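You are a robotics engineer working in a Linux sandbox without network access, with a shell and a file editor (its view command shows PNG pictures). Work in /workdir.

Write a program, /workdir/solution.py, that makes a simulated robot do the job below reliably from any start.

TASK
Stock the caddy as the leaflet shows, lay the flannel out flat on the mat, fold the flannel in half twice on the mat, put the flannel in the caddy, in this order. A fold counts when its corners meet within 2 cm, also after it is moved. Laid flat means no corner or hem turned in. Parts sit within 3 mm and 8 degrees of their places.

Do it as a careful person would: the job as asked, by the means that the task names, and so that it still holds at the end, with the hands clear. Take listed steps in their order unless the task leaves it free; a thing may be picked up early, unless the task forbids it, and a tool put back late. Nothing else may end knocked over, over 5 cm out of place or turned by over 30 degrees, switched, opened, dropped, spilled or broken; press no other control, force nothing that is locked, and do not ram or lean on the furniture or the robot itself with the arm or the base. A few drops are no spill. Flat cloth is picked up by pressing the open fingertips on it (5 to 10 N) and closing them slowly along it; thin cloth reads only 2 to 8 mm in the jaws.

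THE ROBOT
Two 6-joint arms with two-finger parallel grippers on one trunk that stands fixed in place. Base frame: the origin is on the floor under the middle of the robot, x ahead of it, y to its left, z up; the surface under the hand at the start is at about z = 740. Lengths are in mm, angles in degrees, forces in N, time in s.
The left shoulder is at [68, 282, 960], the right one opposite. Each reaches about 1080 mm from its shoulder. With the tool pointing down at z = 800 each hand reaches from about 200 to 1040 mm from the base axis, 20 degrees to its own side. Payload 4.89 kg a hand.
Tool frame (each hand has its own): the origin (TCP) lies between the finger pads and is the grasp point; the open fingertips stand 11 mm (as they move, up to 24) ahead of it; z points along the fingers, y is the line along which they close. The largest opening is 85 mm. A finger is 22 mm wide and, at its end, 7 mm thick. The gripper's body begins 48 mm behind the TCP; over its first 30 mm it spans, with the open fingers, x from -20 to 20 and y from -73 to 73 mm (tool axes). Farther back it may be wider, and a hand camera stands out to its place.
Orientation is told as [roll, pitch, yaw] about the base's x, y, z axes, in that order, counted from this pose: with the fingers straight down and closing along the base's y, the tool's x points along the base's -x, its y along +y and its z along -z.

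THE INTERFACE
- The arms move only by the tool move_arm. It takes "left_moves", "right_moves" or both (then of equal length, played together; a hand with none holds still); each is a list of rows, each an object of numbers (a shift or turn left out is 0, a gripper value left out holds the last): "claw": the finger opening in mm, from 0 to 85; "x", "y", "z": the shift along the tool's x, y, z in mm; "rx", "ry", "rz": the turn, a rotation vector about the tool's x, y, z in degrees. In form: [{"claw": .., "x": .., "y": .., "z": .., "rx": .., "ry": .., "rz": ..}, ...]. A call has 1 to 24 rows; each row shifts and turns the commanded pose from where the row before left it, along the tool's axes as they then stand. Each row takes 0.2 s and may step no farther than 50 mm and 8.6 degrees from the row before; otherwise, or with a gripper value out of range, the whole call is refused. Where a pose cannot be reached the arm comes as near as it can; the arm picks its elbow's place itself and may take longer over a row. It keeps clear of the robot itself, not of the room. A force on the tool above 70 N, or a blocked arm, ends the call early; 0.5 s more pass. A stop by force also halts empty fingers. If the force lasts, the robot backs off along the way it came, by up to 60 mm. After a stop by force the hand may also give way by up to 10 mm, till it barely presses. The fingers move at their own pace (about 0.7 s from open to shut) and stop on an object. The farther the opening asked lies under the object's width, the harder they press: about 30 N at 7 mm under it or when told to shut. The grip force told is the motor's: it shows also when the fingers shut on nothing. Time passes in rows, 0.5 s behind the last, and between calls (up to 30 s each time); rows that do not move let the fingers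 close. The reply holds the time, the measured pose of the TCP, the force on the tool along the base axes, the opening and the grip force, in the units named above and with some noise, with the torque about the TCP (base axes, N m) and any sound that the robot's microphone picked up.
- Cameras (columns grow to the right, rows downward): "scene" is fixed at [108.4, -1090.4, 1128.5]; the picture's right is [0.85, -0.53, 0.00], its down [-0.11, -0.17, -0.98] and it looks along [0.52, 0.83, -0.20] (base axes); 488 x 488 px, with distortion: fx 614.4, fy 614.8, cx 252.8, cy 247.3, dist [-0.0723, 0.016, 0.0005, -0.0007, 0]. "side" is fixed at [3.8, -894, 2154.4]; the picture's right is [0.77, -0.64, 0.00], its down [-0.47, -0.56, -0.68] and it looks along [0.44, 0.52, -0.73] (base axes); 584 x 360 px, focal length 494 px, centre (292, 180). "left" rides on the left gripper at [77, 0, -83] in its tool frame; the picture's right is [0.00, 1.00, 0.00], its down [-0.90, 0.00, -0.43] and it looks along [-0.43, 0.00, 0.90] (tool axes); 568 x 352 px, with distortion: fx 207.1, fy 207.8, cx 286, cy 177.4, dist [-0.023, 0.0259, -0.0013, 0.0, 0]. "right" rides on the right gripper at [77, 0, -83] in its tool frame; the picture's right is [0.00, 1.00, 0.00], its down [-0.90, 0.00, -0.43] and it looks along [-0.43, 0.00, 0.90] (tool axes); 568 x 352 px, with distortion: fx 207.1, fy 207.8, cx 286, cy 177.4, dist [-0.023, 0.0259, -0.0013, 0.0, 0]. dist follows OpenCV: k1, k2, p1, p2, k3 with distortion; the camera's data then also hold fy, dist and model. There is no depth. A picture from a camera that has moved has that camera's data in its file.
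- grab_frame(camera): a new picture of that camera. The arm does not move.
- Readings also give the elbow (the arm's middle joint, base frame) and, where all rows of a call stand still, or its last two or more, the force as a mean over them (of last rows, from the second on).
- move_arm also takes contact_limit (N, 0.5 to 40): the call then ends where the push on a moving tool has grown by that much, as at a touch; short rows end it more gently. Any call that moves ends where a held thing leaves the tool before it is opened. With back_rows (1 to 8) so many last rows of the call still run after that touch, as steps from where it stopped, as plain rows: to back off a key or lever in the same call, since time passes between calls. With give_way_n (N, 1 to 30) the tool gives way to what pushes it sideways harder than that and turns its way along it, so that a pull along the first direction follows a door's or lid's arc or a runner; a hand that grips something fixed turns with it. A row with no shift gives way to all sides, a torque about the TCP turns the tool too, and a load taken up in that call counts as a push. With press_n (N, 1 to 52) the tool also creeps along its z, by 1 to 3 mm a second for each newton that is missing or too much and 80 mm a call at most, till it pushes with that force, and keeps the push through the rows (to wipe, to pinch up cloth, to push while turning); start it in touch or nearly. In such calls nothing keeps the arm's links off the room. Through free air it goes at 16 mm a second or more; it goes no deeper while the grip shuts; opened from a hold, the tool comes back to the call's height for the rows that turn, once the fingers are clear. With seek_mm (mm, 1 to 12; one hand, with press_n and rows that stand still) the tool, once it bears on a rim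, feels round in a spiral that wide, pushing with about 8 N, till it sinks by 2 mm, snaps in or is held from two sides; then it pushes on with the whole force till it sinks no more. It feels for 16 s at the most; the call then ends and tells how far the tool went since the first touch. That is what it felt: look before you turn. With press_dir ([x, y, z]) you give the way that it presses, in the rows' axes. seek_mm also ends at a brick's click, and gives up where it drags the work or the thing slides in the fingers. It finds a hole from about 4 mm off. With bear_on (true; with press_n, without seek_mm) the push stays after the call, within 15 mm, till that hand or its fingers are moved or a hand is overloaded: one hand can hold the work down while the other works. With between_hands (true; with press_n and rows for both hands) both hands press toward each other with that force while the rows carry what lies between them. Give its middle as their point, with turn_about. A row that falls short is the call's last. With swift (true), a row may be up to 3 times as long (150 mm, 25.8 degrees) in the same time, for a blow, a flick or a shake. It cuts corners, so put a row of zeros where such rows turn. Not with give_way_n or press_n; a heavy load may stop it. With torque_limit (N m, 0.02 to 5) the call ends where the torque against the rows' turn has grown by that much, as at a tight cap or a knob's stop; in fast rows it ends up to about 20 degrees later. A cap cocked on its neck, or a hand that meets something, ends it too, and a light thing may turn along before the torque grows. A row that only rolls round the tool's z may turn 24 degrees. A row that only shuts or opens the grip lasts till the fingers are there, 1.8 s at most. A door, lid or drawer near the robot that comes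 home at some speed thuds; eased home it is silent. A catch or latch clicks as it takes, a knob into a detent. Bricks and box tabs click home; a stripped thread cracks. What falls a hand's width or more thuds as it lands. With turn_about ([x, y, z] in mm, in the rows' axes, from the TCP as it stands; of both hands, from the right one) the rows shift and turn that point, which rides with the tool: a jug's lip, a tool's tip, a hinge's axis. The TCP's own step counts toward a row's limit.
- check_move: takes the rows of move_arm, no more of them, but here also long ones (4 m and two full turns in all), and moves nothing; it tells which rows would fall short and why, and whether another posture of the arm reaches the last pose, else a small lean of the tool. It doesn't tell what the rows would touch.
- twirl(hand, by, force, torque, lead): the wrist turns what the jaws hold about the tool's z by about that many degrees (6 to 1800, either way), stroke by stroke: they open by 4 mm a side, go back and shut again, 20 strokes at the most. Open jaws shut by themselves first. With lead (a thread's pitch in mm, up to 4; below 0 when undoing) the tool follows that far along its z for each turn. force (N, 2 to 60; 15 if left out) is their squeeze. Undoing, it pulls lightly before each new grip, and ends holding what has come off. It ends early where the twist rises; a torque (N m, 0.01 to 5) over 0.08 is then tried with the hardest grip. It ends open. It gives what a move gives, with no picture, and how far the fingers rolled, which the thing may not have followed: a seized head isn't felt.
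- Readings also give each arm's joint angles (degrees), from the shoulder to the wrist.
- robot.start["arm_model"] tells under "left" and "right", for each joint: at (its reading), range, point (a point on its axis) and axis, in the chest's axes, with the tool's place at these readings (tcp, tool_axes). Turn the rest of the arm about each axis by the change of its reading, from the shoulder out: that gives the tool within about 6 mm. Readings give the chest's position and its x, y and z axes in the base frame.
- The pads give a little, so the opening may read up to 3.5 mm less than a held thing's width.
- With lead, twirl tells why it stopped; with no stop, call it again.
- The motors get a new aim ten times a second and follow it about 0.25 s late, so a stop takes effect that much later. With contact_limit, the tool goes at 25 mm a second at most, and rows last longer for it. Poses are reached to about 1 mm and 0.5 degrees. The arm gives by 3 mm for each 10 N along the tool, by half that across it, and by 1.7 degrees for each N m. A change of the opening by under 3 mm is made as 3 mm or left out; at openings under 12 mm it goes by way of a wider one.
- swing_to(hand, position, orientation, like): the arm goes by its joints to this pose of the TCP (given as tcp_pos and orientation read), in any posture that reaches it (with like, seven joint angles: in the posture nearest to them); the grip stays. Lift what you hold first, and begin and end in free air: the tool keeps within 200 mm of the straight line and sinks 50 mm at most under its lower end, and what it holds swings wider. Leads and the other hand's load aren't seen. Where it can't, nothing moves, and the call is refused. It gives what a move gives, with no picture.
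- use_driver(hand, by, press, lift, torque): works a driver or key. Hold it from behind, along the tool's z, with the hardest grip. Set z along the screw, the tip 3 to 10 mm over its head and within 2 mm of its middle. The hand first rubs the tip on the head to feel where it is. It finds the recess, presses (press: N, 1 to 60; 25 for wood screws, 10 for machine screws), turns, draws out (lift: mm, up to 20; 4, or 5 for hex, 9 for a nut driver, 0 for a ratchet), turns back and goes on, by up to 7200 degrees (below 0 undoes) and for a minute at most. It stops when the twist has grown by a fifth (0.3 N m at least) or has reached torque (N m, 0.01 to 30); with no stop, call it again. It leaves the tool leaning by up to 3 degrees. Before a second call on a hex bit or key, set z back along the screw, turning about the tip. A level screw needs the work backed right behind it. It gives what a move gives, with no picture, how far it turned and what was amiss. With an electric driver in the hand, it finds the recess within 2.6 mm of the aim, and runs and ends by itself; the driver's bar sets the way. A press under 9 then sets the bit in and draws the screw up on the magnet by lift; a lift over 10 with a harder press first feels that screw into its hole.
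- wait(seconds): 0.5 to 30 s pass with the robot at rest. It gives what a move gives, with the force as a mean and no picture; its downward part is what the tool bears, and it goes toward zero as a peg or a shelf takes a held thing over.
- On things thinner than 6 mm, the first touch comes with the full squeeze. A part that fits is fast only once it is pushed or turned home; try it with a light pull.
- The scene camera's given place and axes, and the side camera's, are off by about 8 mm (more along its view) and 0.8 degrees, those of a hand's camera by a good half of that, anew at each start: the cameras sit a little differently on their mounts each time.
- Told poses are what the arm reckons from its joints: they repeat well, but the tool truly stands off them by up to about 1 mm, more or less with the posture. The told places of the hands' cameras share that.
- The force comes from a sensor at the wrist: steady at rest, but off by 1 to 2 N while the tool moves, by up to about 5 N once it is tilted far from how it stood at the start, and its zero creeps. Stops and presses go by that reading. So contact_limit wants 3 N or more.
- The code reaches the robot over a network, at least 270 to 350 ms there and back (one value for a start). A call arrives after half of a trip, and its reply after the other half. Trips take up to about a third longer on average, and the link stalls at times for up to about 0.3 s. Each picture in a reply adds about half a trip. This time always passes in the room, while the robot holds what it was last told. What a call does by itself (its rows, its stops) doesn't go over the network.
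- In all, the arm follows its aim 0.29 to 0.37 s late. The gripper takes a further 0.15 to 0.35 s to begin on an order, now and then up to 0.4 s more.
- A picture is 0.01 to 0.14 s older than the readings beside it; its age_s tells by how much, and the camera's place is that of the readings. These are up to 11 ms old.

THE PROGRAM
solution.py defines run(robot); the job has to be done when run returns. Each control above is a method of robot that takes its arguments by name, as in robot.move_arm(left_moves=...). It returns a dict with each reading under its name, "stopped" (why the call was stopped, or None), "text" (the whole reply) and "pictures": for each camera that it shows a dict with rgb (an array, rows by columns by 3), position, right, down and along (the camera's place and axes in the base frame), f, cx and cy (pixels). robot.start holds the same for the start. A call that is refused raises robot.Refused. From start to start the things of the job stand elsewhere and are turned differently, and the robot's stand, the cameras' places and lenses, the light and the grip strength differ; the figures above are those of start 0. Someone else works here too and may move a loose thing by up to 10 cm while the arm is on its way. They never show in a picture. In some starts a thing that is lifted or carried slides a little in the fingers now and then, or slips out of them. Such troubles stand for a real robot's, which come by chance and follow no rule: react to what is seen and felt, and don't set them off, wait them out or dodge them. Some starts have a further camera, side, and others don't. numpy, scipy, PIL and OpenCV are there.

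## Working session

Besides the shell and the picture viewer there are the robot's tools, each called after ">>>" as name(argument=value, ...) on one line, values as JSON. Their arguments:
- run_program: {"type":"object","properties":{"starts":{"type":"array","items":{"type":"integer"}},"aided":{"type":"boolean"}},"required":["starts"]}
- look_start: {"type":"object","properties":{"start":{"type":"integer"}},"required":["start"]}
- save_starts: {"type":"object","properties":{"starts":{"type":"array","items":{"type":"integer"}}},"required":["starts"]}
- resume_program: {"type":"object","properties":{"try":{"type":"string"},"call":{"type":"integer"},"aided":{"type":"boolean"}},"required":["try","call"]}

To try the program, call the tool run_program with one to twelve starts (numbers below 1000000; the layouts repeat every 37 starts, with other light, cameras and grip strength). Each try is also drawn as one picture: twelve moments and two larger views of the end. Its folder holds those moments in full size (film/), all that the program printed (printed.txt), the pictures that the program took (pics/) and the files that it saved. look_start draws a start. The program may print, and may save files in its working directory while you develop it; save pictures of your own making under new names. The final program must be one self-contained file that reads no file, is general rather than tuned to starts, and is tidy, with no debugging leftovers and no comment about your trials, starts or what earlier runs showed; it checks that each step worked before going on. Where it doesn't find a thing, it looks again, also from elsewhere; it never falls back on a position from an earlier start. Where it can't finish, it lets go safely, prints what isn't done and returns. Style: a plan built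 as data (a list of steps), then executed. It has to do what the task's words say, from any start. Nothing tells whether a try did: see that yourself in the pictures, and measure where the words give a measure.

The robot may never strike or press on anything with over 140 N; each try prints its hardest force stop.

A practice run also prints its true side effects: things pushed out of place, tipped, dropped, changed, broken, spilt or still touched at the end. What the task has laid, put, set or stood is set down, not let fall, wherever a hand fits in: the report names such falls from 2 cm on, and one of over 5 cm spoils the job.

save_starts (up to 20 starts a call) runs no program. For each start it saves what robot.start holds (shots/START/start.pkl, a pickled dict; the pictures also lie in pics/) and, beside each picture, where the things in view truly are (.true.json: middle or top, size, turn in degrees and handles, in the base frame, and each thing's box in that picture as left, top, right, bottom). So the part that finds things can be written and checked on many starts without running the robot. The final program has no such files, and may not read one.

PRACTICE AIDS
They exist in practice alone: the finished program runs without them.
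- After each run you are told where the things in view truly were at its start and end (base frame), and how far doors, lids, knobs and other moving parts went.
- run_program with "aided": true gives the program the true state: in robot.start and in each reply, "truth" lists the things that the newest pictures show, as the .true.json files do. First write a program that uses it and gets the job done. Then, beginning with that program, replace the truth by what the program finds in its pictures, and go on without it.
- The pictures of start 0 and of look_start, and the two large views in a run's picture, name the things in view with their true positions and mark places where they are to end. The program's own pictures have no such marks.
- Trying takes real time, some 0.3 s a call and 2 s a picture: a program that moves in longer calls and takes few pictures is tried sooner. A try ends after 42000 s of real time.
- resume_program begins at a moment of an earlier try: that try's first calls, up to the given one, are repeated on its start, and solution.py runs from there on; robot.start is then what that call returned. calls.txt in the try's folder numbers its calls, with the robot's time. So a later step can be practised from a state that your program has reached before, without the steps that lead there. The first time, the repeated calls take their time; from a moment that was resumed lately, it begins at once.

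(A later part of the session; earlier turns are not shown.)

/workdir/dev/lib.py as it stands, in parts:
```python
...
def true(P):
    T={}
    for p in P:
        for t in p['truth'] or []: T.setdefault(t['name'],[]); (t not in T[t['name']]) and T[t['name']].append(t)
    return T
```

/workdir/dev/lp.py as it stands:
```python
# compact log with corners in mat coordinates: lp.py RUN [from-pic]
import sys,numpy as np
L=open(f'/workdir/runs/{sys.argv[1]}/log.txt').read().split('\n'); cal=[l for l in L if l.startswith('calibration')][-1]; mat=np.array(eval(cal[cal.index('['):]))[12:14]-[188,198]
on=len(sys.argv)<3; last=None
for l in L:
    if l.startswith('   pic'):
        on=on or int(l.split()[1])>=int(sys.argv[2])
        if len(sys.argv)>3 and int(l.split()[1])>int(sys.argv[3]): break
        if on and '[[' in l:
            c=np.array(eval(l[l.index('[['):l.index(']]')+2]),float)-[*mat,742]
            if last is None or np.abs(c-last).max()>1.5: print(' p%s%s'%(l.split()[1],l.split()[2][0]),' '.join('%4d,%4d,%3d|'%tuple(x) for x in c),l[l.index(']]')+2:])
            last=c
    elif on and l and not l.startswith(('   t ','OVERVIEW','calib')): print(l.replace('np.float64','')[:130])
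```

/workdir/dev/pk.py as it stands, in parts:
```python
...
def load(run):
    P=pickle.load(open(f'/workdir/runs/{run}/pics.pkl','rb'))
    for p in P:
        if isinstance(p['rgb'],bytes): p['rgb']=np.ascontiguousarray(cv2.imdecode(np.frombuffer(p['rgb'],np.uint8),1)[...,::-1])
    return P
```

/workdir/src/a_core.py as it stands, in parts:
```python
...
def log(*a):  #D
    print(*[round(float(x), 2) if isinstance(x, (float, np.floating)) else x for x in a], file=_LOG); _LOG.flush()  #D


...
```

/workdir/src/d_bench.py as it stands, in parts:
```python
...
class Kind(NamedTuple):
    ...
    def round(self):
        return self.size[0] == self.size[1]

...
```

```bash
cd /workdir; grep -B7 -A1 "MISHAP" runs/051_start6/log.txt runs/051_start24/log.txt | cut -c1-260 | grep -v "pic " | tail -22; sed -n 1836,1841p solution.py
```

```text
runs/051_start24/log.txt-CREASE after 8N [181.6   3.7   0. ] [182.6   3.7   5. ]
runs/051_start24/log.txt-   t 37.9 w 7 n 6   L [830.6 161.7 772.   -0.1   0.1 -51.4] F[0.1 0.5 0.6] o0.0 g14.8
runs/051_start24/log.txt-   t 39.9 w 19 n 5 {'press_n': 35.0}  L [831.2 161.8 768.5   0.3   0.5 -51.3] F[-9.1  3.  33.6] o0.0 g14.5
runs/051_start24/log.txt-   t 42.3 w 18 n 4   L [831.1 162.6 810.4  -0.2  -0.3 -51.3] F[-0.2  0.1  0. ] o0.0 g15.2
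runs/051_start24/log.txt-   ASTRAY left [ -0.5   0.8 -18.1  -0.6  -0.8  -0. ] ["left joints allow a turn about the tool's z of: [130.0, -210.0]"]
runs/051_start24/log.txt-SHORT fell short
runs/051_start24/log.txt:MISHAP run:1839 < go:1313
--
runs/051_start24/log.txt-   t 66.1 w 8 n 2   L [922.4 216.7 840.    0.4   0.   20.1] F[-0.2  0.2 -0.4] o48.3 g0.0
runs/051_start24/log.txt-PINCH left [233.   18.2] 20.15 0.0
runs/051_start24/log.txt-   t 68.5 w 6 n 4   L [897.7 180.6 767.7  -0.3  -0.   20.2] F[0.  0.5 1. ] o48.6 g0.2
runs/051_start24/log.txt-   t 71.9 w 22 n 7 {'press_n': 5.0, 'press_dir': [-0.0, -0.0, 1.0]}  L [898.1 181.8 767.7  -0.2   0.2  20.2] F[-0.3  0.2  4.7] o0.0 g16.3
runs/051_start24/log.txt-   t 73.3 w 9 n 1   L [898.1 181.6 769.3  -0.2   0.2  20.2] F[-0.3  0.1 -0.2] o0.0 g16.3
runs/051_start24/log.txt-HOLDS left 0.0
runs/051_start24/log.txt:MISHAP run:1819 < take:1360
                    else:
                        rig.grip({"left": [0, 0, 0, 0, 18, 18, 32, 32, 42, 42, 50]}, press_n=force)
                    pressed = true_corners(folder)[k]
                    folder.go({"left": [shifted(rig.aim["left"], 60 * UP)] * 3})
                    c = true_corners(folder)[k]
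                    log("CREASE after", name, pressed, c)
```

```bash
cd /workdir; python dev/lp.py 050_start25 79 90 | cut -c1-110; echo; python dev/lp.py 050_start25 102 106 | cut -c1-110; echo; python dev/lp.py 050_start14 110 | cut -c1-110
```

```text
 p79l  331,  42,  1|  328, 354,  3|   12, 351,  9|   19,  34,  2|  751.0 1.0
FLAT? 1.03 [316.2 312.  316.1 315.5] 7.01 [1.3 7.  1.8 0.8]
STEP fold the flannel in half 567.9
ENDS [19.3 36.4] [ 14.3 348.4]
 p81l  234,  24,  1|  246, 333,  3|  -47, 320,-38|  -41,  10,-23|  768.0 0.88
ENDS [-59.   15.4] [-69.5 310.9]
 p82l  234,  24,  1|  246, 333,  3|  -45, 320,-38|  -43,   8,-16|  768.0 0.88
ENDS [-58.5  13.2] [-67.5 307.2]
 p83l  234,  24,  1|  246, 333,  3|  -45, 318,-39|  -43,   4, -8|  769.0 0.89
ENDS [-54.5  10.2] [-67.5 304.2]
 p84l  234,  24,  1|  246, 333,  3|  -46, 313,-39|  -37,   0, -4|  772.0 0.89
ENDS [-46.5   5.2] [-68.5 301.7]
HOLDS faces 0.0 1.5 [41.5 19.5]
 p85l  234,  24,  1|  246, 333,  3|  -49, 313,-38|  -39,   3, 12|  771.0 0.91
 p87l  234,  24,  1|  246, 333,  3|  -46, 313,-39|  -43,   2, -7|  771.0 0.89
MISHAP run:1822 < fold_once:1729 < take_by_faces:1501 < near_ends:1470 < ends_of:886 < corner_toward:881 < squ
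STEP lay the flannel out flat 643.1
FLAT? 0.9 [286.1 293.1 285.  321. ] 13.34 [4.7 5.8 8.6 3.1]
HEM 310.64 0.9 5.82
ENDS [-53.5   7.5] [-65.5 303. ]

 p102l   29,  53,  9|   56, 361,  4|  229, 340,  5|  235,  40,  3|  768.0 0.77
HEM 308.69 0.8 6.29
ENDS [31. 44.] [ 52. 356.]
 p104l  -38,  68,  6|  -42, 341, -2|  132, 344,  4|  158,  46,  3|  770.0 0.67
ENDS [-30.5  45. ] [-38.5 345.5]
 p105l  -53,  75, -5|  -45, 339, -1|  127, 342,  3|  143,  43,  3|  770.0 0.66
MISHAP spread:1678 < fling:1624 < take_by_faces:1503 < overhang:1484 < near_ends:1470 < ends_of:886 < corner_t
HEM 279.89 0.68 36.2

 p110l    8,  34,  2|   13, 348,  8|  327, 350,  2|  316,  40, 18|  760.0 1.0
FLAT? 1.04 [318.1 315.1 314.  316.4] 4.75 [1.1 4.7 0.4 2.5]
STEP fold the flannel in half 912.8
ENDS [13.  34.3] [ 14.  349.3]
   ASTRAY right [ 0.5 -1.4 -5.  -0.5  0.7  0.2] ["left joints allow a turn about the tool's z of: [150.0, -190
 p112l  -48,  37, -6|  -45, 345,  2|  270, 350,  2|  257,  40, 18|  760.0 0.99
ENDS [-44.   38.8] [-46.5 346.8]
HOLDS faces 1.9 1.9 [19.5 17. ]
 p113l  -44,  36, 15|  -40, 346, 11|  270, 350,  2|  256,  40, 18|  760.0 0.99
 p115r  -41, 109, 85|  266, 112, 76|  262,  47,  3|  -50,  73,  3|  827.0 0.52
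LOWER [-56.5  62. ] [265.5  50. ] [(13.0), (0.0)]
 p117r  -33, 107, 87|  274, 111, 80|  272,  50,  3|  -35,  71, 15|  829.0 0.51
LOWER [-42.8  59. ] [275.2  53. ] [(15.3), (0.0)]
 p119r  -38, 108, 88|  269, 111, 80|  267,  49,  3|  -44,  73, 11|  830.0 0.51
LOWER [-50.8  61. ] [269.2  53. ] [(15.3), (1.0)]
 p121r  -35, 108, 87|  273, 111, 80|  272,  50,  3|  -36,  72, 15|  829.0 0.51
LOWER [-45.  60.] [274.  53.] [(15.7), (1.4)]
MISHAP run:1822 < fold_once:1742
 p123s  -35,  78,208|  272,  80,200|  272,  50,  4|  -36,  71, 15|  950.0 0.3
STEP lay the flannel out flat 1004.2
 p124l  207, 148, 46|   68, 103, 26|  190, 184, 11|  149, 156, 13|  809.0 0.22
FAILED LIMIT
```

```bash
cd /workdir; for d in runs/04[123]_* runs/050_*; do python dev/ls.py $(basename $d) 2>/dev/null | awk -v n=$(basename $d) '/HEM/{ if (prev!="") print n, prev, "->", act, "->", $(NF-2); prev=$(NF-2)" "$(NF-1)" "$NF; act=""; next} /FLAT/{prev=""; next} {act=act $0}' | sed 's/  */ /g' | grep -v "triangle\|fling" | grep edge | sed 's/h[LR][0-9.]* //g'; done | sort -k2 -n | cut -c1-90
```

```text
050_start1 226.22 0.56 4.16 -> edge -> 243.5
050_start1 243.5 0.59 4.09 -> edge -> 254.9
050_start21 301.07 0.62 19.18 -> edge -> 307.92
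```

```bash
cd /workdir; grep -A22 "STEP fold the flannel in half 567" runs/050_start25/log.txt | cut -c1-230; grep calibration runs/050_start25/log.txt | tail -1 | cut -c1-250; echo;  grep -A14 "STEP fold the flannel in half 499" runs/050_start21/log.txt | cut -c1-230
```

```text
STEP fold the flannel in half 567.9
   t 571.0 w 4 n 8   L [605.3 250.5 868.8  12.2   0.2  -0.3] F[-1.1 -0.2  1. ] o84.8 g0.1 R [ 599.1 -120.   950.6   -0.1    0.2   19.9] F[ 0.5 -0.4  0. ] o14.8 g0.2
   pic 80 left [[976, 99, 743], [973, 411, 745], [657, 408, 751], [664, 91, 744]] 751.0 1.0
ENDS [19.3 36.4] [ 14.3 348.4]
   t 574.4 w 6 n 10   R [715.  125.  771.8   0.1  -0.2  45. ] F[ 0.5 -0.7  0.1] o14.8 g0.1 L [710.7 374.  771.9  -0.3   0.1 -45. ] F[-0.7 -0.4  0.4] o13.9 g0.0
   t 576.0 w 8 n 4 {'press_n': 5.5}  R [715.  124.9 766.8   0.1  -0.1  45. ] F[ 0.4 -1.7  5.6] o14.8 g0.0 L [710.9 373.8 767.3  -0.2   0.2 -44.9] F[-2.9 -0.5  8.7] o13.9 g0.1
   t 578.9 w 19 n 10 {'press_n': 5.5}  R [650.3 125.4 766.8   0.5  -0.1  45. ] F[ 4.9 -1.   4.7] o14.8 g0.3 L [651.5 373.9 767.5   0.2   0.2 -44.9] F[3.1 0.  6. ] o14.5 g0.6
   t 580.4 w 10 n 3   R [648.7 125.7 781.8   0.    0.   45. ] F[ 0.9 -0.7  0.1] o31.6 g0.0 L [649.7 374.2 782.7  -0.    0.1 -44.9] F[-0.1 -0.8 -0.1] o32.5 g0.1
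   t 582.9 w 10 n 8   L [538.2 250.  867.   11.9  -0.4  -0. ] F[-0.9 -0.4  0.9] o85.2 g0.0 R [ 598.5 -119.6  948.    -0.6   -0.    19.8] F[ 0.4 -0.5 -0.1] o31.6 g0.1
   pic 81 left [[879, 81, 743], [891, 390, 745], [597, 377, 704], [603, 67, 719]] 768.0 0.88
ENDS [-59.   15.4] [-69.5 310.9]
   t 586.2 w 7 n 9   R [654.4 104.5 768.7  -0.6   0.2  44.8] F[ 0.1 -1.6  0.2] o13.6 g0.1 L [656.4 335.9 772.7  -0.1   0.3 -45.4] F[-0.8 -0.1  0.5] o14.5 g0.1
   t 587.9 w 7 n 4 {'press_n': 5.5}  R [654.4 104.3 766.9  -0.5   0.2  44.8] F[ 0.4 -1.8  6.4] o13.6 g0.1 L [656.3 336.  767.3  -0.1   0.3 -45.4] F[-1.3  0.2  6.1] o14.5 g0.0
   t 590.5 w 20 n 5 {'press_n': 5.5}  R [668.1  98.6 766.7  -0.7   0.4  44.8] F[-2.8  1.3  5.9] o14.5 g0.1 L [682.5 342.8 767.6  -0.4   0.2 -45.4] F[-1.3 -0.1  4.4] o13.6 g0.0
   t 592.0 w 10 n 3   R [669.   97.5 781.7  -0.4  -0.2  44.8] F[ 0.4 -0.7  0.2] o32.5 g0.1 L [682.3 342.6 784.6  -0.1   0.3 -45.4] F[-1.  -0.5  0. ] o31.6 g0.1
   t 594.7 w 7 n 8   L [539.7 220.  867.   12.2   0.2   0. ] F[-1.6  0.1  0.8] o85.2 g0.0 R [ 600.2 -120.2  948.2    0.2   -0.6   19.8] F[ 0.7 -0.8 -0.3] o32.5 g0.1
   pic 82 left [[879, 81, 743], [891, 390, 745], [599, 377, 704], [601, 65, 726]] 768.0 0.88
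ENDS [-58.5  13.2] [-67.5 307.2]
   t 597.8 w 6 n 9   R [657.4 113.6 768.4   0.3  -0.6  44.9] F[ 0.3 -0.5  0.4] o14.5 g0.1 L [656.9 319.6 772.1  -0.1   0.1 -45.1] F[-0.2 -0.2  0.7] o13.9 g0.1
   t 599.5 w 10 n 4 {'press_n': 5.5}  R [657.6 113.6 766.7   0.4  -0.5  44.9] F[-0.9 -1.8  5.5] o14.5 g0.0 L [656.8 319.3 767.5   0.1   0.1 -45.1] F[-1.6  0.   7.6] o13.9 g0.2
   t 601.4 w 13 n 5 {'press_n': 5.5}  R [671.3 106.9 766.9   0.1  -0.4  45. ] F[-3.4  1.2  5.2] o14.5 g1.0 L [680.2 327.4 767.3  -0.1   0.1 -45.1] F[-9.9  1.5 23.4] o13.9 g0.2
   t 602.9 w 8 n 3   R [672.4 105.9 782.7   0.1  -0.4  45. ] F[ 1.6 -0.8 -0.2] o31.6 g0.1 L [680.  326.9 784.1  -0.1   0.1 -45.1] F[-0.3 -0.7  0.1] o32.0 g0.1
   t 605.4 w 6 n 8   L [539.9 217.  867.8  12.3   0.    0.1] F[-1.3 -0.2  1.2] o85.2 g0.0 R [ 600.4 -121.   947.4    0.3    0.1   19.8] F[ 0.8 -0.5  0.1] o31.6 g0.0
calibration 0.9 [-0.8, -7.29, 7.68, -0.31, -0.12, -0.33, 0.32, 5.01, -5.45, -0.29, 0.03, 0.38, 832.67, 254.51, -0.12, 812.72, -89.4, -0.23]

STEP fold the flannel in half 499.2
   t 502.6 w 4 n 8   L [549.6 393.8 869.1  12.1   0.    0. ] F[-0.4  0.3  0.2] o85.2 g0.0 R [ 602.2 -121.2  951.1   -0.3   -0.    20.1] F[0.5 0.5 1. ] o14.8 g0.0
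   pic 75 left [[607, 235, 743], [603, 549, 743], [918, 552, 744], [921, 239, 750]] 750.0 1.0
ENDS [12.1 32.3] [ 11.1 344.3]
   t 506.6 w 7 n 12   R [659.7 268.5 772.7  -0.2  -0.1  45.2] F[0.8 0.5 1.1] o14.8 g0.1 L [656.9 517.6 772.4   0.1   0.1 -45.1] F[-0.3  0.5  0.1] o14.0 g0.0
   t 508.4 w 9 n 4 {'press_n': 5.5}  R [659.7 268.2 767.9  -0.2  -0.1  45.2] F[1.1 0.3 1.9] o14.8 g0.2 L [657.  517.8 767.4   0.1   0.2 -45. ] F[-1.9  0.1  7.4] o14.0 g0.1
   t 511.2 w 14 n 9 {'press_n': 5.5}  R [600.6 268.3 767.6   0.1  -0.1  45.2] F[4.2 0.3 5.2] o14.8 g0.3 L [600.3 517.7 767.5   0.5   0.2 -45.1] F[4.8 0.4 6. ] o14.0 g0.0
   t 512.9 w 7 n 3   R [600.  268.2 783.4   0.1  -0.1  45.2] F[0.6 0.5 0.5] o32.0 g0.0 L [599.2 517.6 782.6  -0.1  -0.1 -45.1] F[ 0.3  0.4 -0.1] o32.0 g0.0
   t 517.0 w 7 n 11   L [490.6 393.7 867.9  11.4  -0.1   0.3] F[-0.3  0.2 -0.1] o85.2 g0.2 R [ 599.5 -119.8  947.7   -0.3   -0.1   20.2] F[0.7 0.1 1. ] o32.0 g0.0
   pic 76 left [[553, 238, 732], [549, 546, 738], [863, 552, 744], [865, 238, 750]] 751.0 0.99
ENDS [-47.5  35.3] [-43.5 341.3]
   t 522.8 w 9 n 21   L [547.1 520.5 759.2  46.   29.7 102.6] F[-1.  -0.8 -0.3] o85.2 g0.1 R [547.7 253.7 757.1  42.6  39.5 107. ] F[-0.6  3.3  1. ] o85.2 g0.0
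   t 524.0 w 2 n 1   L [562.2 520.2 746.7  46.   29.7 102.6] F[-1.1 -1.1 -0.2] o85.2 g0.2 R [562.6 253.8 743.2  42.5  39.4 107. ] F[-0.6  3.3  1.5] o85.2 g0.0
   t 525.8 w 3 n 1   L [562.1 520.5 746.1  46.   29.7 102.5] F[-1.3 -0.9 -0.1] o52.4 g0.1 R [562.7 253.6 743.3  42.5  39.4 107. ] F[-0.6  3.3  1.7] o52.0 g0.0
   t 527.6 w 6 n 1   L [558.9 520.4 749.2  46.   29.7 102.5] F[-1.2 -1.3 -0.7] o40.4 g0.1 R [559.  253.9 747.4  42.5  39.4 107. ] F[-0.8  2.4  1.3] o40.0 g0.1
```

```bash
cd /workdir; sed -n 140,310p src/d_bench.py; for s in 11 16 19 21; do grep -A40 "STEP seat the pot" runs/050_start$s/log.txt | grep -v "^   t\|pic " | cut -c1-220 | sed -n '1,/STEP seat the parts/p'; done
```

```text
        score = contrast(bare, np.abs(gap - 6) < 7, np.abs(gap + 14) < 13)
        if score.max() > best[0]:
            best = (score.max(), at_height(points.reshape(-1, 3)[score.argmax()], yaw))
    log("footprint", *best)  #D
    return best[1]


def calibrate(views, fingers, mat, caddy):
    """How both cameras sit on their mounts, and the exact places of mat and caddy; None if the pictures do not fit."""
    plain = bare_table(views)
    pads = [(view, view.pads(), np.eye(4)) for view in fingers]

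    def sights(values, pictures):
        for view in pictures + fingers:
            view.mount(values[:12].reshape(2, 6)[HANDS.index(view.hand)])
        things = (MAT_SHAPE, level_frame(values[12:15])), (CADDY_SHAPE, level_frame(values[15:]))
        return [(view, *thing) for view in pictures for thing in things]

    spread = [4, 4, 6, 0.5, 0.5, 0.5] * 2 + [10, 10, 3] * 2
    values, _ = fit(lambda trial: sights(trial, plain), np.r_[np.zeros(12), mat, caddy], spread, (20, 12, 6))
    values, _ = fit(lambda trial: sights(trial, views), values, spread, (4, 3))
    values, quality = fit(lambda trial: sights(trial, views) + pads, values, spread, (6, 4, 2.5, 2))
    log("calibration", quality, np.round(values, 2).tolist())  #D
    return (dict(zip(HANDS, values[:12].reshape(2, 6))), values[12:15], values[15:]) if quality > 0.75 else None


class Bench:
    """What is known of the things on the table."""

    def __init__(self):
        self.mat = self.caddy = None
        self.table_tones = {}
        self.parts = []

    def colours(self, view):
        return view.tones - self.table_tones[view.hand]

    def in_caddy(self, spot):
        return at_height(placed(spot, self.caddy), self.caddy[2])

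    def level(self, points):
        """The height of the surface under the points."""
        gaps = [Block(place, size, 0).gap(points) for place, size in ((self.caddy, CADDY_SIZE), (self.mat, MAT_SIZE))]
        return np.select([gaps[0] < 0, gaps[1] < 0], [TRAY_FLOOR, MAT_TOP], TABLE)

    def caddy_blocks(self):
        walls = [((u, 0), (9, 236)) for u in (-145.5, 81.5)] + [((-32, v), (236, 9)) for v in (-113.5, 113.5)]
        return [Block(self.in_caddy((118, 0)), (64, 236), RACK_TOP)] + [Block(self.in_caddy(spot), size, WALL_TOP) for spot, size in walls]

    def part_blocks(self, without):
        return [part.block for part in self.parts if part is not without and part.place is not None]

    def blocks(self, without):
        """What stands in the way of this part."""
        pins = [Block(self.in_caddy(pin), (0, 0), PIN_TOP, 3) for pin in PINS if pin != without.seat]
        return self.caddy_blocks() + pins + self.part_blocks(without)

    def learn_table(self, views):
        points = grid(self.caddy, (160, 500), 6.0, TABLE)
        for hand in HANDS:
            seen = np.vstack([view.sample(view.tones, points)[view.shows(points)] for view in views if view.hand == hand])
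            blue = seen[:, 1] - seen[:, 0]
            self.table_tones[hand] = np.median(seen[blue > np.percentile(blue, 95) - 0.2], axis=0)

    def read_rack(self, views):
        """List the parts in the leaflet's order, each stick with the slot that is marked in its colour."""
        points = np.insert(placed(TABS, self.caddy), 2, RACK_TOP, axis=1).reshape(3, 2, 3)
        marks = np.column_stack([np.nanmedian(layers(views, [self.colours(view)[..., k] for view in views], points), axis=(0, 2)) for k in (0, 1)])
        slots, kinds = optimize.linear_sum_assignment(norm(marks[:, None] - np.array([kind.tone[:2] for kind in STICKS])))
        self.parts = [Part(STICKS[kind], SLOTS[slot]) for slot, kind in zip(slots, kinds)] + [Part(DRUM, pin) for pin in PINS] + [Part(POT, RECESS)]

    def refit_caddy(self, views, blocks, guess=None, near=None):
        """Fit the caddy where it was last seen, or at the guess; with near, only by its edges round that spot of it."""
        place = self.caddy if guess is None else guess
        shape = RACK_SHAPE if near is None else RACK_SHAPE[norm(RACK_SHAPE[:, :2] - near) < 105]
        woods = [Silhouette(view, (norm(self.colours(view)[..., :2] - WOOD) - 0.1) / 0.16) for view in views]
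        for pictures, spread, searches in ((woods, (6, 6, 2), (14, 8, 4)), (views, (2, 2, 0.5), (2.5, 2))):
            p0, q0 = place, locals().get("quality")  #D
            place, quality = fit(lambda trial: [(view, shape, level_frame(trial)) for view in pictures], place, spread, searches, blocks)
        log("caddy", q0, quality, np.round(place, 2).tolist(), (p0 - self.caddy)[:2], (place - p0)[:2])  #D
        if quality > 0.5:
            self.caddy = place
            for part in self.parts:
                if part.seated:
                    part.place = self.in_caddy(part.seat)
        return quality > 0.5

    def match(self, part, views, place, stance, search=5):
        """Fit the part near the place: how well outline and colour agree (0 to 1), the place and the level."""
        kind, blocks = part.kind, self.blocks(part)
        level = part.level if part.seated else float(self.level(place))
        spread = (6, 6, 1e-3 if kind.round and stance == 0 else 30)
        place, quality = fit(lambda trial: [(view, kind.shape(), kind.frame(trial, level, stance)) for view in views],
                             place, spread, (search, 3, 2), blocks)
        inside = [(x, y, kind.core[1] - z) for x in (-7, 7) for y in (-6, 6) for z in (2, 0.3 * np.ptp(kind.core))]
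        points = carried(kind.frame(place, level, stance), [inside])
        colour = mean_seen(layers(views, [likeness(self.colours(view), kind.tone, 0.6) for view in views], points, blocks))
        log("   match", kind.name, stance, quality, colour, np.round(place, 1).tolist())  #D
        return quality * (colour > 0.3), place, level

    def refit(self, part, views):
        """Bring the part's place up to date; False if it is not seen there."""
        quality, place, _ = self.match(part, views, part.place, part.stance)
        if quality > 0.55:
            part.place = place
        return quality > 0.55

    def read_label(self, pot, views):
        """Turn the standing pot's frame so that its label faces along -x."""
        angles = np.arange(0.0, 360.0, 2.0)
        rim = np.insert(heading(angles).T, 2, 0, axis=1)
        points = pot.frame[:3, 3] + rim * pot.kind.size[0] / 2 + np.array([-3.0, 3.0, 9.0])[:, None, None] * UP
        white = layers(views, [likeness(self.colours(view), STICKS[2].tone, 0.7) for view in views], points, self.blocks(pot))
        toward = np.array([view.position for view in views])[:, None, None] - points
        weights = np.clip((toward * rim).sum(axis=-1) / norm(toward) - 0.15, 0, 1) / norm(toward) ** 2
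        votes = np.nansum(weights * (np.minimum(white, 0.6) - 0.3), axis=(0, 1))
        scores = (np.abs(wrap(angles[:, None] - angles)) < LABEL_HALF) @ votes
        pot.place[2] = wrap(bearing(heading(angles) @ np.exp((scores - scores.max()) / np.abs(votes).max())) + 180)
        log("   label", pot.place[2])  #D

    def candidates(self, part, views, points, stance):
        """The places among the points where the part's colour fills the room that it would take up, best first."""
        kind, size, solid = part.kind, part.kind.extent(stance), [Block(self.caddy, CADDY_SIZE, RACK_TOP)]
        if stance == 0:
            heights = size[2] / 2 + np.linspace(max(kind.core[0] + 2, 10 - size[2] / 2), kind.core[1] - 2, 2 + 2 * (size[2] > 50))
        else:
            heights, size = size[2] * np.array([0.4, 0.8]), np.array([np.ptp(kind.core), size[1]])
        level, images = self.level(points), [likeness(self.colours(view), kind.tone, 0.6) for view in views]
        filled = np.mean([mean_seen(layers(views, images, points + (level + z)[..., None] * UP, self.caddy_blocks()[:1]), 0) for z in heights], axis=0)
        bare = layers(views, [likeness(self.colours(view), np.zeros(3), 0.8) for view in views], points + TABLE * UP, solid)
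        free = np.maximum(np.nan_to_num(bare).max(axis=0), 0.6 * (level > TABLE))
        taken = np.any([block.gap(points) < 6 for block in self.caddy_blocks() + self.part_blocks(part)], axis=0)
        found, round_about = [], kind.round and stance == 0
        for yaw in np.arange(0.0, 1.0 if round_about else 180.0, 22.5):
            shape = Block(np.array([0, 0, yaw]), *(((0, 0), 0, size[0] / 2) if round_about else (size[:2], 0)))
            gap = shape.gap(grid((0, 0), (51, 51), 3.0, 0))
            ring = np.abs(gap - 11) < 5
            score = contrast(filled, gap < 0, ring) * np.clip(cv2.filter2D(free, -1, ring / ring.sum()) / 0.3 - 0.8, 0, 1) * ~taken
            peaks = (score == ndimage.maximum_filter(score, 11)) & (score > 0.12)
            found += [(value, at_height(point, yaw)) for value, point in zip(score[peaks], points[peaks])]
        best = []
        for value, place in sorted(found, key=lambda item: -item[0]):
            if all(norm((place - other)[:2]) > 20 for other in best) and len(best) < 3:
                best.append(place)
                log("   candidate", kind.name, stance, value, place)  #D
        return best

    def search(self, part, views, middle, half):
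        """Look for the part, standing or lying, in this stretch of the table; False if it is not there."""
        kind, points, best = part.kind, grid(middle, half, 3.0, 0.0), (0.55,)
        for stance in range(2 if kind.round else 3):
            for spot in self.candidates(part, views, points, stance):
                middle = at_height(spot, TABLE + 25)
                nearest = sorted(views, key=lambda view: norm(view.position - middle) + 1e3 * (not view.shows(middle)))[:4]
                turns = (0, 180) if stance and kind is POT else (0,) if kind.round or stance else (0, 45, 90, 135)
                for yaw in spot[2] + np.array(turns):
                    guess = at_height(spot[:2] - np.mean(kind.core) * heading(yaw) * (stance > 0), yaw)
                    best = max(best, (*self.match(part, nearest, guess, stance), stance), key=lambda result: result[0])
                if best[0] > 0.8:
                    break
            if best[0] > 0.8:
                break
        if len(best) > 1:
            _, part.place, part.level, part.stance = best
            if kind is POT and part.stance == 0:
                self.read_label(part, views)
        return len(best) > 1
STEP seat the pot 192.1
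STOCK polish pot [ 930.7 -432.9  161.3] 0 Goal(spot=(118.0, -90.0), level=748.0, stance=0, rim=767.7) right [ 930.7 -432.9  791.9    0.     0.    31.3] [ 880.3 -229.6  799.9    0.     0.  -130.7]
   match polish pot 0 0.86 0.94 [932.5, -433.0, 161.3]
   match polish pot 0 0.87 0.95 [932.7, -432.9, 161.3]
   miss [0.11, -0.14, -0.32] 0.2
caddy 0.68 0.98 [764.09, -139.82, -0.52] [ 0.6 -1.4] [ 0.1 -0.2]
caddy 0.74 0.87 [764.34, -139.89, -0.61] [0.5 0.2] [-0.2 -0.2]
SHORT -0.0 (0, 0) [ 0.4 -0.1  0.3] [0.01, 0.04, 0.03]
caddy 0.83 0.95 [764.24, -139.93, -0.49] [-0.2 -0. ] [ 0.1 -0. ]
   match polish pot 0 0.67 0.94 [881.4, -231.6, -0.5]
check 0.67 [-0.1 -0.7]
STEP seat the parts that had to wait 223.1
STEP seat the pot 187.7
STOCK polish pot [ 840.1 -418.5  116.1] 0 Goal(spot=(118.0, -90.0), level=748.0, stance=0, rim=767.7) right [ 840.1 -418.5  791.9    0.     0.     6.1] [ 880.  -229.7  799.9    0.     0.  -110.3]
   match polish pot 0 0.84 0.88 [841.1, -418.3, 116.1]
   match polish pot 0 0.82 0.88 [841.1, -418.3, 116.1]
   miss [-0.23, -0.16, 0.28] 0.3
caddy 0.55 0.92 [762.66, -139.18, -0.24] [ 0.7 -1.2] [-0.5  1.2]
caddy 0.78 0.82 [762.85, -139.32, -0.15] [1.2 0.2] [-1.  -0.4]
SHORT 0.0 (0, 0) [-0.3  0.4  1.1] [-0.06, -0.09, 0.01]
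caddy 0.66 0.94 [762.81, -139.47, -0.16] [ 0.4 -0.2] [-0.4  0. ]
   match polish pot 0 0.81 0.89 [881.1, -230.2, -0.2]
check 0.81 [ 0.6 -0.4]
STEP seat the parts that had to wait 217.7
STEP seat the pot 262.6
STOCK polish pot [ 911.3 -335.1  134.9] 0 Goal(spot=(118.0, -90.0), level=748.0, stance=0, rim=767.7) right [ 911.3 -335.1  791.9    0.     0.    24.9] [ 880.6 -228.5  799.9    0.     0.  -109.9]
   match polish pot 0 0.83 0.81 [911.4, -335.4, 134.9]
   match polish pot 0 0.85 0.81 [911.4, -335.4, 134.9]
   miss [0.2, 0.09, -0.42] 0.4
caddy 0.58 0.85 [763.0, -138.45, 0.08] [ 1.1 -0.9] [-0.6  1.2]
caddy 0.72 0.89 [763.04, -138.7, 0.17] [ 1.1 -0.1] [-1.1 -0.2]
SHORT 0.1 (0, 0) [ 0.  -0.1  1.1] [0.0, -0.04, -0.02]
caddy 0.49 0.84 [763.22, -138.67, 0.16] [0.6 0.5] [-0.4 -0.5]
   match polish pot 0 0.7 0.88 [881.7, -228.7, 0.2]
check 0.7 [ 0.3 -0.4]
STEP seat the parts that had to wait 293.4
STEP seat the pot 199.0
STOCK polish pot [ 755.3 -253.4   96.3] 0 Goal(spot=(118.0, -90.0), level=748.0, stance=0, rim=767.7) right [ 757.7 -253.6  796.7   -8.     0.5   -3.7] [881.8 -28.3 804.7   1.3   7.9 -99.5]
   match polish pot 0 0.79 0.84 [754.8, -253.4, 96.3]
   match polish pot 0 0.81 0.84 [754.8, -253.5, 96.3]
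   miss [-0.11, -0.16, -0.47] 0.2
caddy 0.88 0.91 [762.74, 62.49, 0.46] [-0.3 -0.4] [-0.4 -0.1]
caddy 0.96 0.85 [762.55, 61.91, 0.65] [ 0.6 -0.8] [-0.8  0.2]
SHORT -0.0 (0, 0) [0.5 0.1 1.3] [-0.05, 0.03, 0.03]
caddy 0.91 0.94 [762.58, 62.08, 0.48] [0.3 0.4] [-0.3 -0.3]
   match polish pot 0 0.6 0.84 [881.5, -27.4, 0.5]
check 0.6 [ 0.1 -0.4]
STEP seat the parts that had to wait 231.4
```

```bash
cd /workdir; ls shots | tr '\n' ' '; python - <<'E'
import glob,json,re,os
tr={}
for d in glob.glob('shots/*'):
    for f in glob.glob(d+'/**/*.true.json',recursive=True):
        J=json.load(open(f)); J=J if isinstance(J,list) else J.get('things',J)
        for t in J:
            if t['name']=='polish pot': tr[int(re.sub(r'\D','',os.path.basename(d)))]=t
print(list(tr.values())[0])
for f in sorted(glob.glob('runs/*/log.txt')):
    run=f.split('/')[1]
    if run[:3] not in('013','014','015','016','050'): continue
    s=int(run.split('start')[1])%37
    L=[l for l in open(f) if l.startswith('   label')]
    if L and s in tr:
        y=[v for k,v in tr[s].items() if 'turn' in k or 'yaw' in k][0]
        print(run,[round((float(l.split()[1])-90-y+180)%360-180) for l in L], os.path.exists(f[:-7]+'pics.pkl'),end='; ')
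E
```

```text
0 1 10 11 12 13 14 15 16 17 18 19 2 20 21 22 23 24 25 26 3 4 5 6 7 8 9 {'name': 'polish pot', 'centre': [648.0, -392.0, 764.0], 'size': [36.0, 36.0, 48.0], 'yaw': 54.0, 'tilt': 0, 'foot_top_z': [740.0, 788.0]}
014_start0 [-1] True; 014_start1 [0] True; 014_start14 [-1] True; 014_start15 [-2] False; 014_start22 [1] True; 014_start24 [3] True; 015_start0 [-1] True; 015_start1 [0] False; 015_start13 [-3] True; 015_start14 [-1] False; 015_start15 [-3] False; 015_start18 [-6] True; 015_start2 [0] True; 015_start22 [1] False; 015_start24 [4] False; 015_start25 [-3] False; 015_start6 [-1] False; 015_start8 [0, -2] False; 016_start0 [-1] True; 016_start1 [0] True; 016_start13 [-3] True; 016_start14 [-1] True; 016_start18 [-6] True; 016_start2 [-1] True; 016_start24 [3] True; 016_start3 [-30] True; 016_start5 [-1] True; 016_start8 [0] True; 016_start9 [1] True; 050_start1 [0] False; 050_start11 [-24] False; 050_start14 [0] False; 050_start16 [-21] False; 050_start19 [8] False; 050_start2 [-1, -5] False; 050_start21 [1] False; 050_start22 [1] False; 050_start24 [3] False; 050_start25 [-3] False; 050_start6 [-2] False; 050_start7 [2] False; 
```

```bash
cd /workdir; python dev/lp.py 050_start11 80 91 | cut -c1-100; echo; python dev/lp.py 050_start22 73 82 | cut -c1-100; echo; python dev/lp.py 050_start19 106 119 | cut -c1-100; cat dev/t55.py | head -60
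```

```text
 p80l   12,  36,  1|   14, 346, 12|  326, 349,  3|  322,  32,  1|  754.0 0.98
FLAT? 1.02 [311.3 313.6 316.2 313.8] 4.35 [3.7 4.1 1.9 4.4]
STEP fold the flannel in half 556.7
ENDS [14.2 33.1] [ 13.2 347.1]
 p82l  -28,  38,-18|  -44, 346,  2|  271, 350,  3|  267,  33,  1|  749.0 0.98
ENDS [-49.5  37.1] [-48.5 346.1]
HOLDS faces 2.0 2.4 [21.5 22.5]
 p83l  -29,  43, -5|  -41, 346, 12|  271, 347,  3|  260,  31,  1|  754.0 0.97
 p85r  -31, 117, 65|  267, 110, 80|  262,  49,  2|  -45,  69,-19|  823.0 0.51
LOWER [-59.5  68. ] [264.5  53. ] [(5.0), (1.4)]
 p87r  -21, 116, 64|  276, 110, 80|  276,  50,  2|  -37,  63, -4|  823.0 0.51
LOWER [-42.3  63. ] [277.7  54. ] [(2.2), (2.0)]
 p89l  -27,  86, 16|  271,  68, 31|  275,  50,  2|  -37,  63, -4|  773.0 0.5
 p91l  -31,  81, 11|  272,  56,  4|  276,  51,  1|  -37,  63, -5|  757.0 0.51
FOLDED [311.5 158.4 319.4 157.9] [3.3 3.3 3.2 3.2] [[-36.0, 62.0], [275.0, 50.0], [283.0, 208.0], [-
STEP fold the flannel in half again 631.0

 p73l   12, 351,  2|   21,  43,  1|  326,  35,  5|  322, 347,  4|  753.0 0.99
FLAT? 1.03 [317.3 312.7 316.1 315. ] 7.94 [7.9 6.7 5.6 1.5]
STEP fold the flannel in half 475.2
ENDS [18.9 36. ] [ 13.4 349. ]
 p75l  -45, 350, -5|  -32,  45,-11|  266,  34,  5|  263, 347,  3|  753.0 0.98
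ENDS [-50.5  36.5] [-51.5 346. ]
HOLDS faces 1.6 1.6 [24.5 23.5]
 p76l  -42, 350, 15|  -37,  47,  1|  254,  28,  6|  261, 342,  4|  757.0 0.97
 p78r  272, 110, 79|  -31, 115, 71|  -46,  64,  2|  263,  59,  3|  824.0 0.5
LOWER [-50.5  61. ] [267.  55.] [(6.4), (4.1)]
 p80l  265,  71, 32|  -37,  82, 23|  -46,  64,  2|  263,  59,  3|  775.0 0.5
 p82l  266,  57, 12|  -41,  73,  4|  -45,  63, -7|  263,  59,  2|  756.0 0.5
FOLDED [316.  159.5 313.1 157.4] [7.  4.8 4.  7. ] [[-48.0, 61.0], [268.0, 52.0], [270.0, 211.0], [-
STEP fold the flannel in half again 543.3

 p106l   17, 346,  1|  328, 337,  9|  321,  26,  1|   18,  42, 14|  756.0 0.99
FLAT? 1.01 [305.4 310.8 317.7 316.3] 7.02 [6.  4.1 3.6 7. ]
STEP fold the flannel in half 783.3
ENDS [24.  34.1] [ 17.  347.1]
 p108l  -41, 345,-11|  264, 336,  9|  257,  23,  1|  -44,  41,-15|  751.0 0.96
ENDS [-48.5  38.6] [-51.5 342.6]
HOLDS faces 1.7 2.9 [24.5 21.5]
 p109l  -42, 345, 15|  264, 335,  9|  254,  23,  1|  -45,  46, 11|  757.0 0.97
 p111r  265, 107, 83|  253,  56,  9|  -38,  70,-26|  -32, 109, 85|  827.0 0.49
LOWER [-60.5  67. ] [260.5  57. ] [(8.9), (1.4)]
 p113r  277, 108, 84|  265,  59,  9|  -39,  70, -8|  -20, 108, 85|  827.0 0.5
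LOWER [-39.5  64. ] [273.6  59. ] [(5.0), (1.4)]
 p115r  271, 108, 83|  259,  58,  9|  -40,  71,-18|  -27, 108, 86|  828.0 0.49
LOWER [-52.3  65.5] [267.7  59. ] [(7.6), (1.4)]
 p117l  263,  73, 34|  259,  58,  9|  -40,  71,-18|  -35,  76, 36|  778.0 0.49
 p119l  262,  56, 14|  259,  58,  9|  -39,  70,-19|  -39,  66,  5|  759.0 0.49
FOLDED [314.4 159.3 313.5 153. ] [6.  3.3 3.1 6.4] [[-48.0, 66.0], [266.0, 53.0], [271.0, 212.0], [-
STEP fold the flannel in half again 873.0
from mock import *
g['where']=lambda: print(traceback.format_exc())
Tip.refound=lambda s,o: s; Tip.squared=lambda s,o: s.point
R=lambda x,y,a,b: poly([(x,y),(x+a,y),(x+a,y+b),(x,y+b)])
g['outline_in']=lambda *a: R(-80,-80,160,160)
for cxy in [(813,-40),(813,60),(763,-140),(763,60),(813,-90),(763,-40)]:
    rig=MockRig(); b=bench(*cxy); f=Folder(rig,b)
    outs=[]; last=[None]
    def outline(h,s,half):
        if half==460: last[0]=outs.pop(0); return last[0]
        if half==230: return R(s[0]-2,35,300,310) if last[0][:,1].max()>300 else last[0]
        if half==110: return R(s[0],s[1],10,10)
        if half==130: return R(13,40,155,155)
        return R(-45.5,35,310,310)
    f.outline=outline
    rig.q['left']=f.reaching("left",(140,180,360),0.0); rig.q['right']=CLEAR.copy(); rig.aim=dict(rig.q)
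    outs[:]=[R(30,35,220,310),R(20,35,310,310), R(-49,52,310,158),R(-47,55,158,158)]
    print(cxy); f.spread(); f.fold_once(); f.fold_again(); f.stow()
    f.fetch(R(56,-227,160,160))
    for p,a in (((335,345),225),((335,36),135),((20,36),45),((20,345),-45)): rig.q['left']=f.reaching('left',(140,180,360),0.0); rig.q['right']=CLEAR.copy(); rig.aim=dict(rig.q); f.stroke_out(Tip(np.array(p,float),a))
    show(rig)
    print('   t',round(rig.reading['t']))
```

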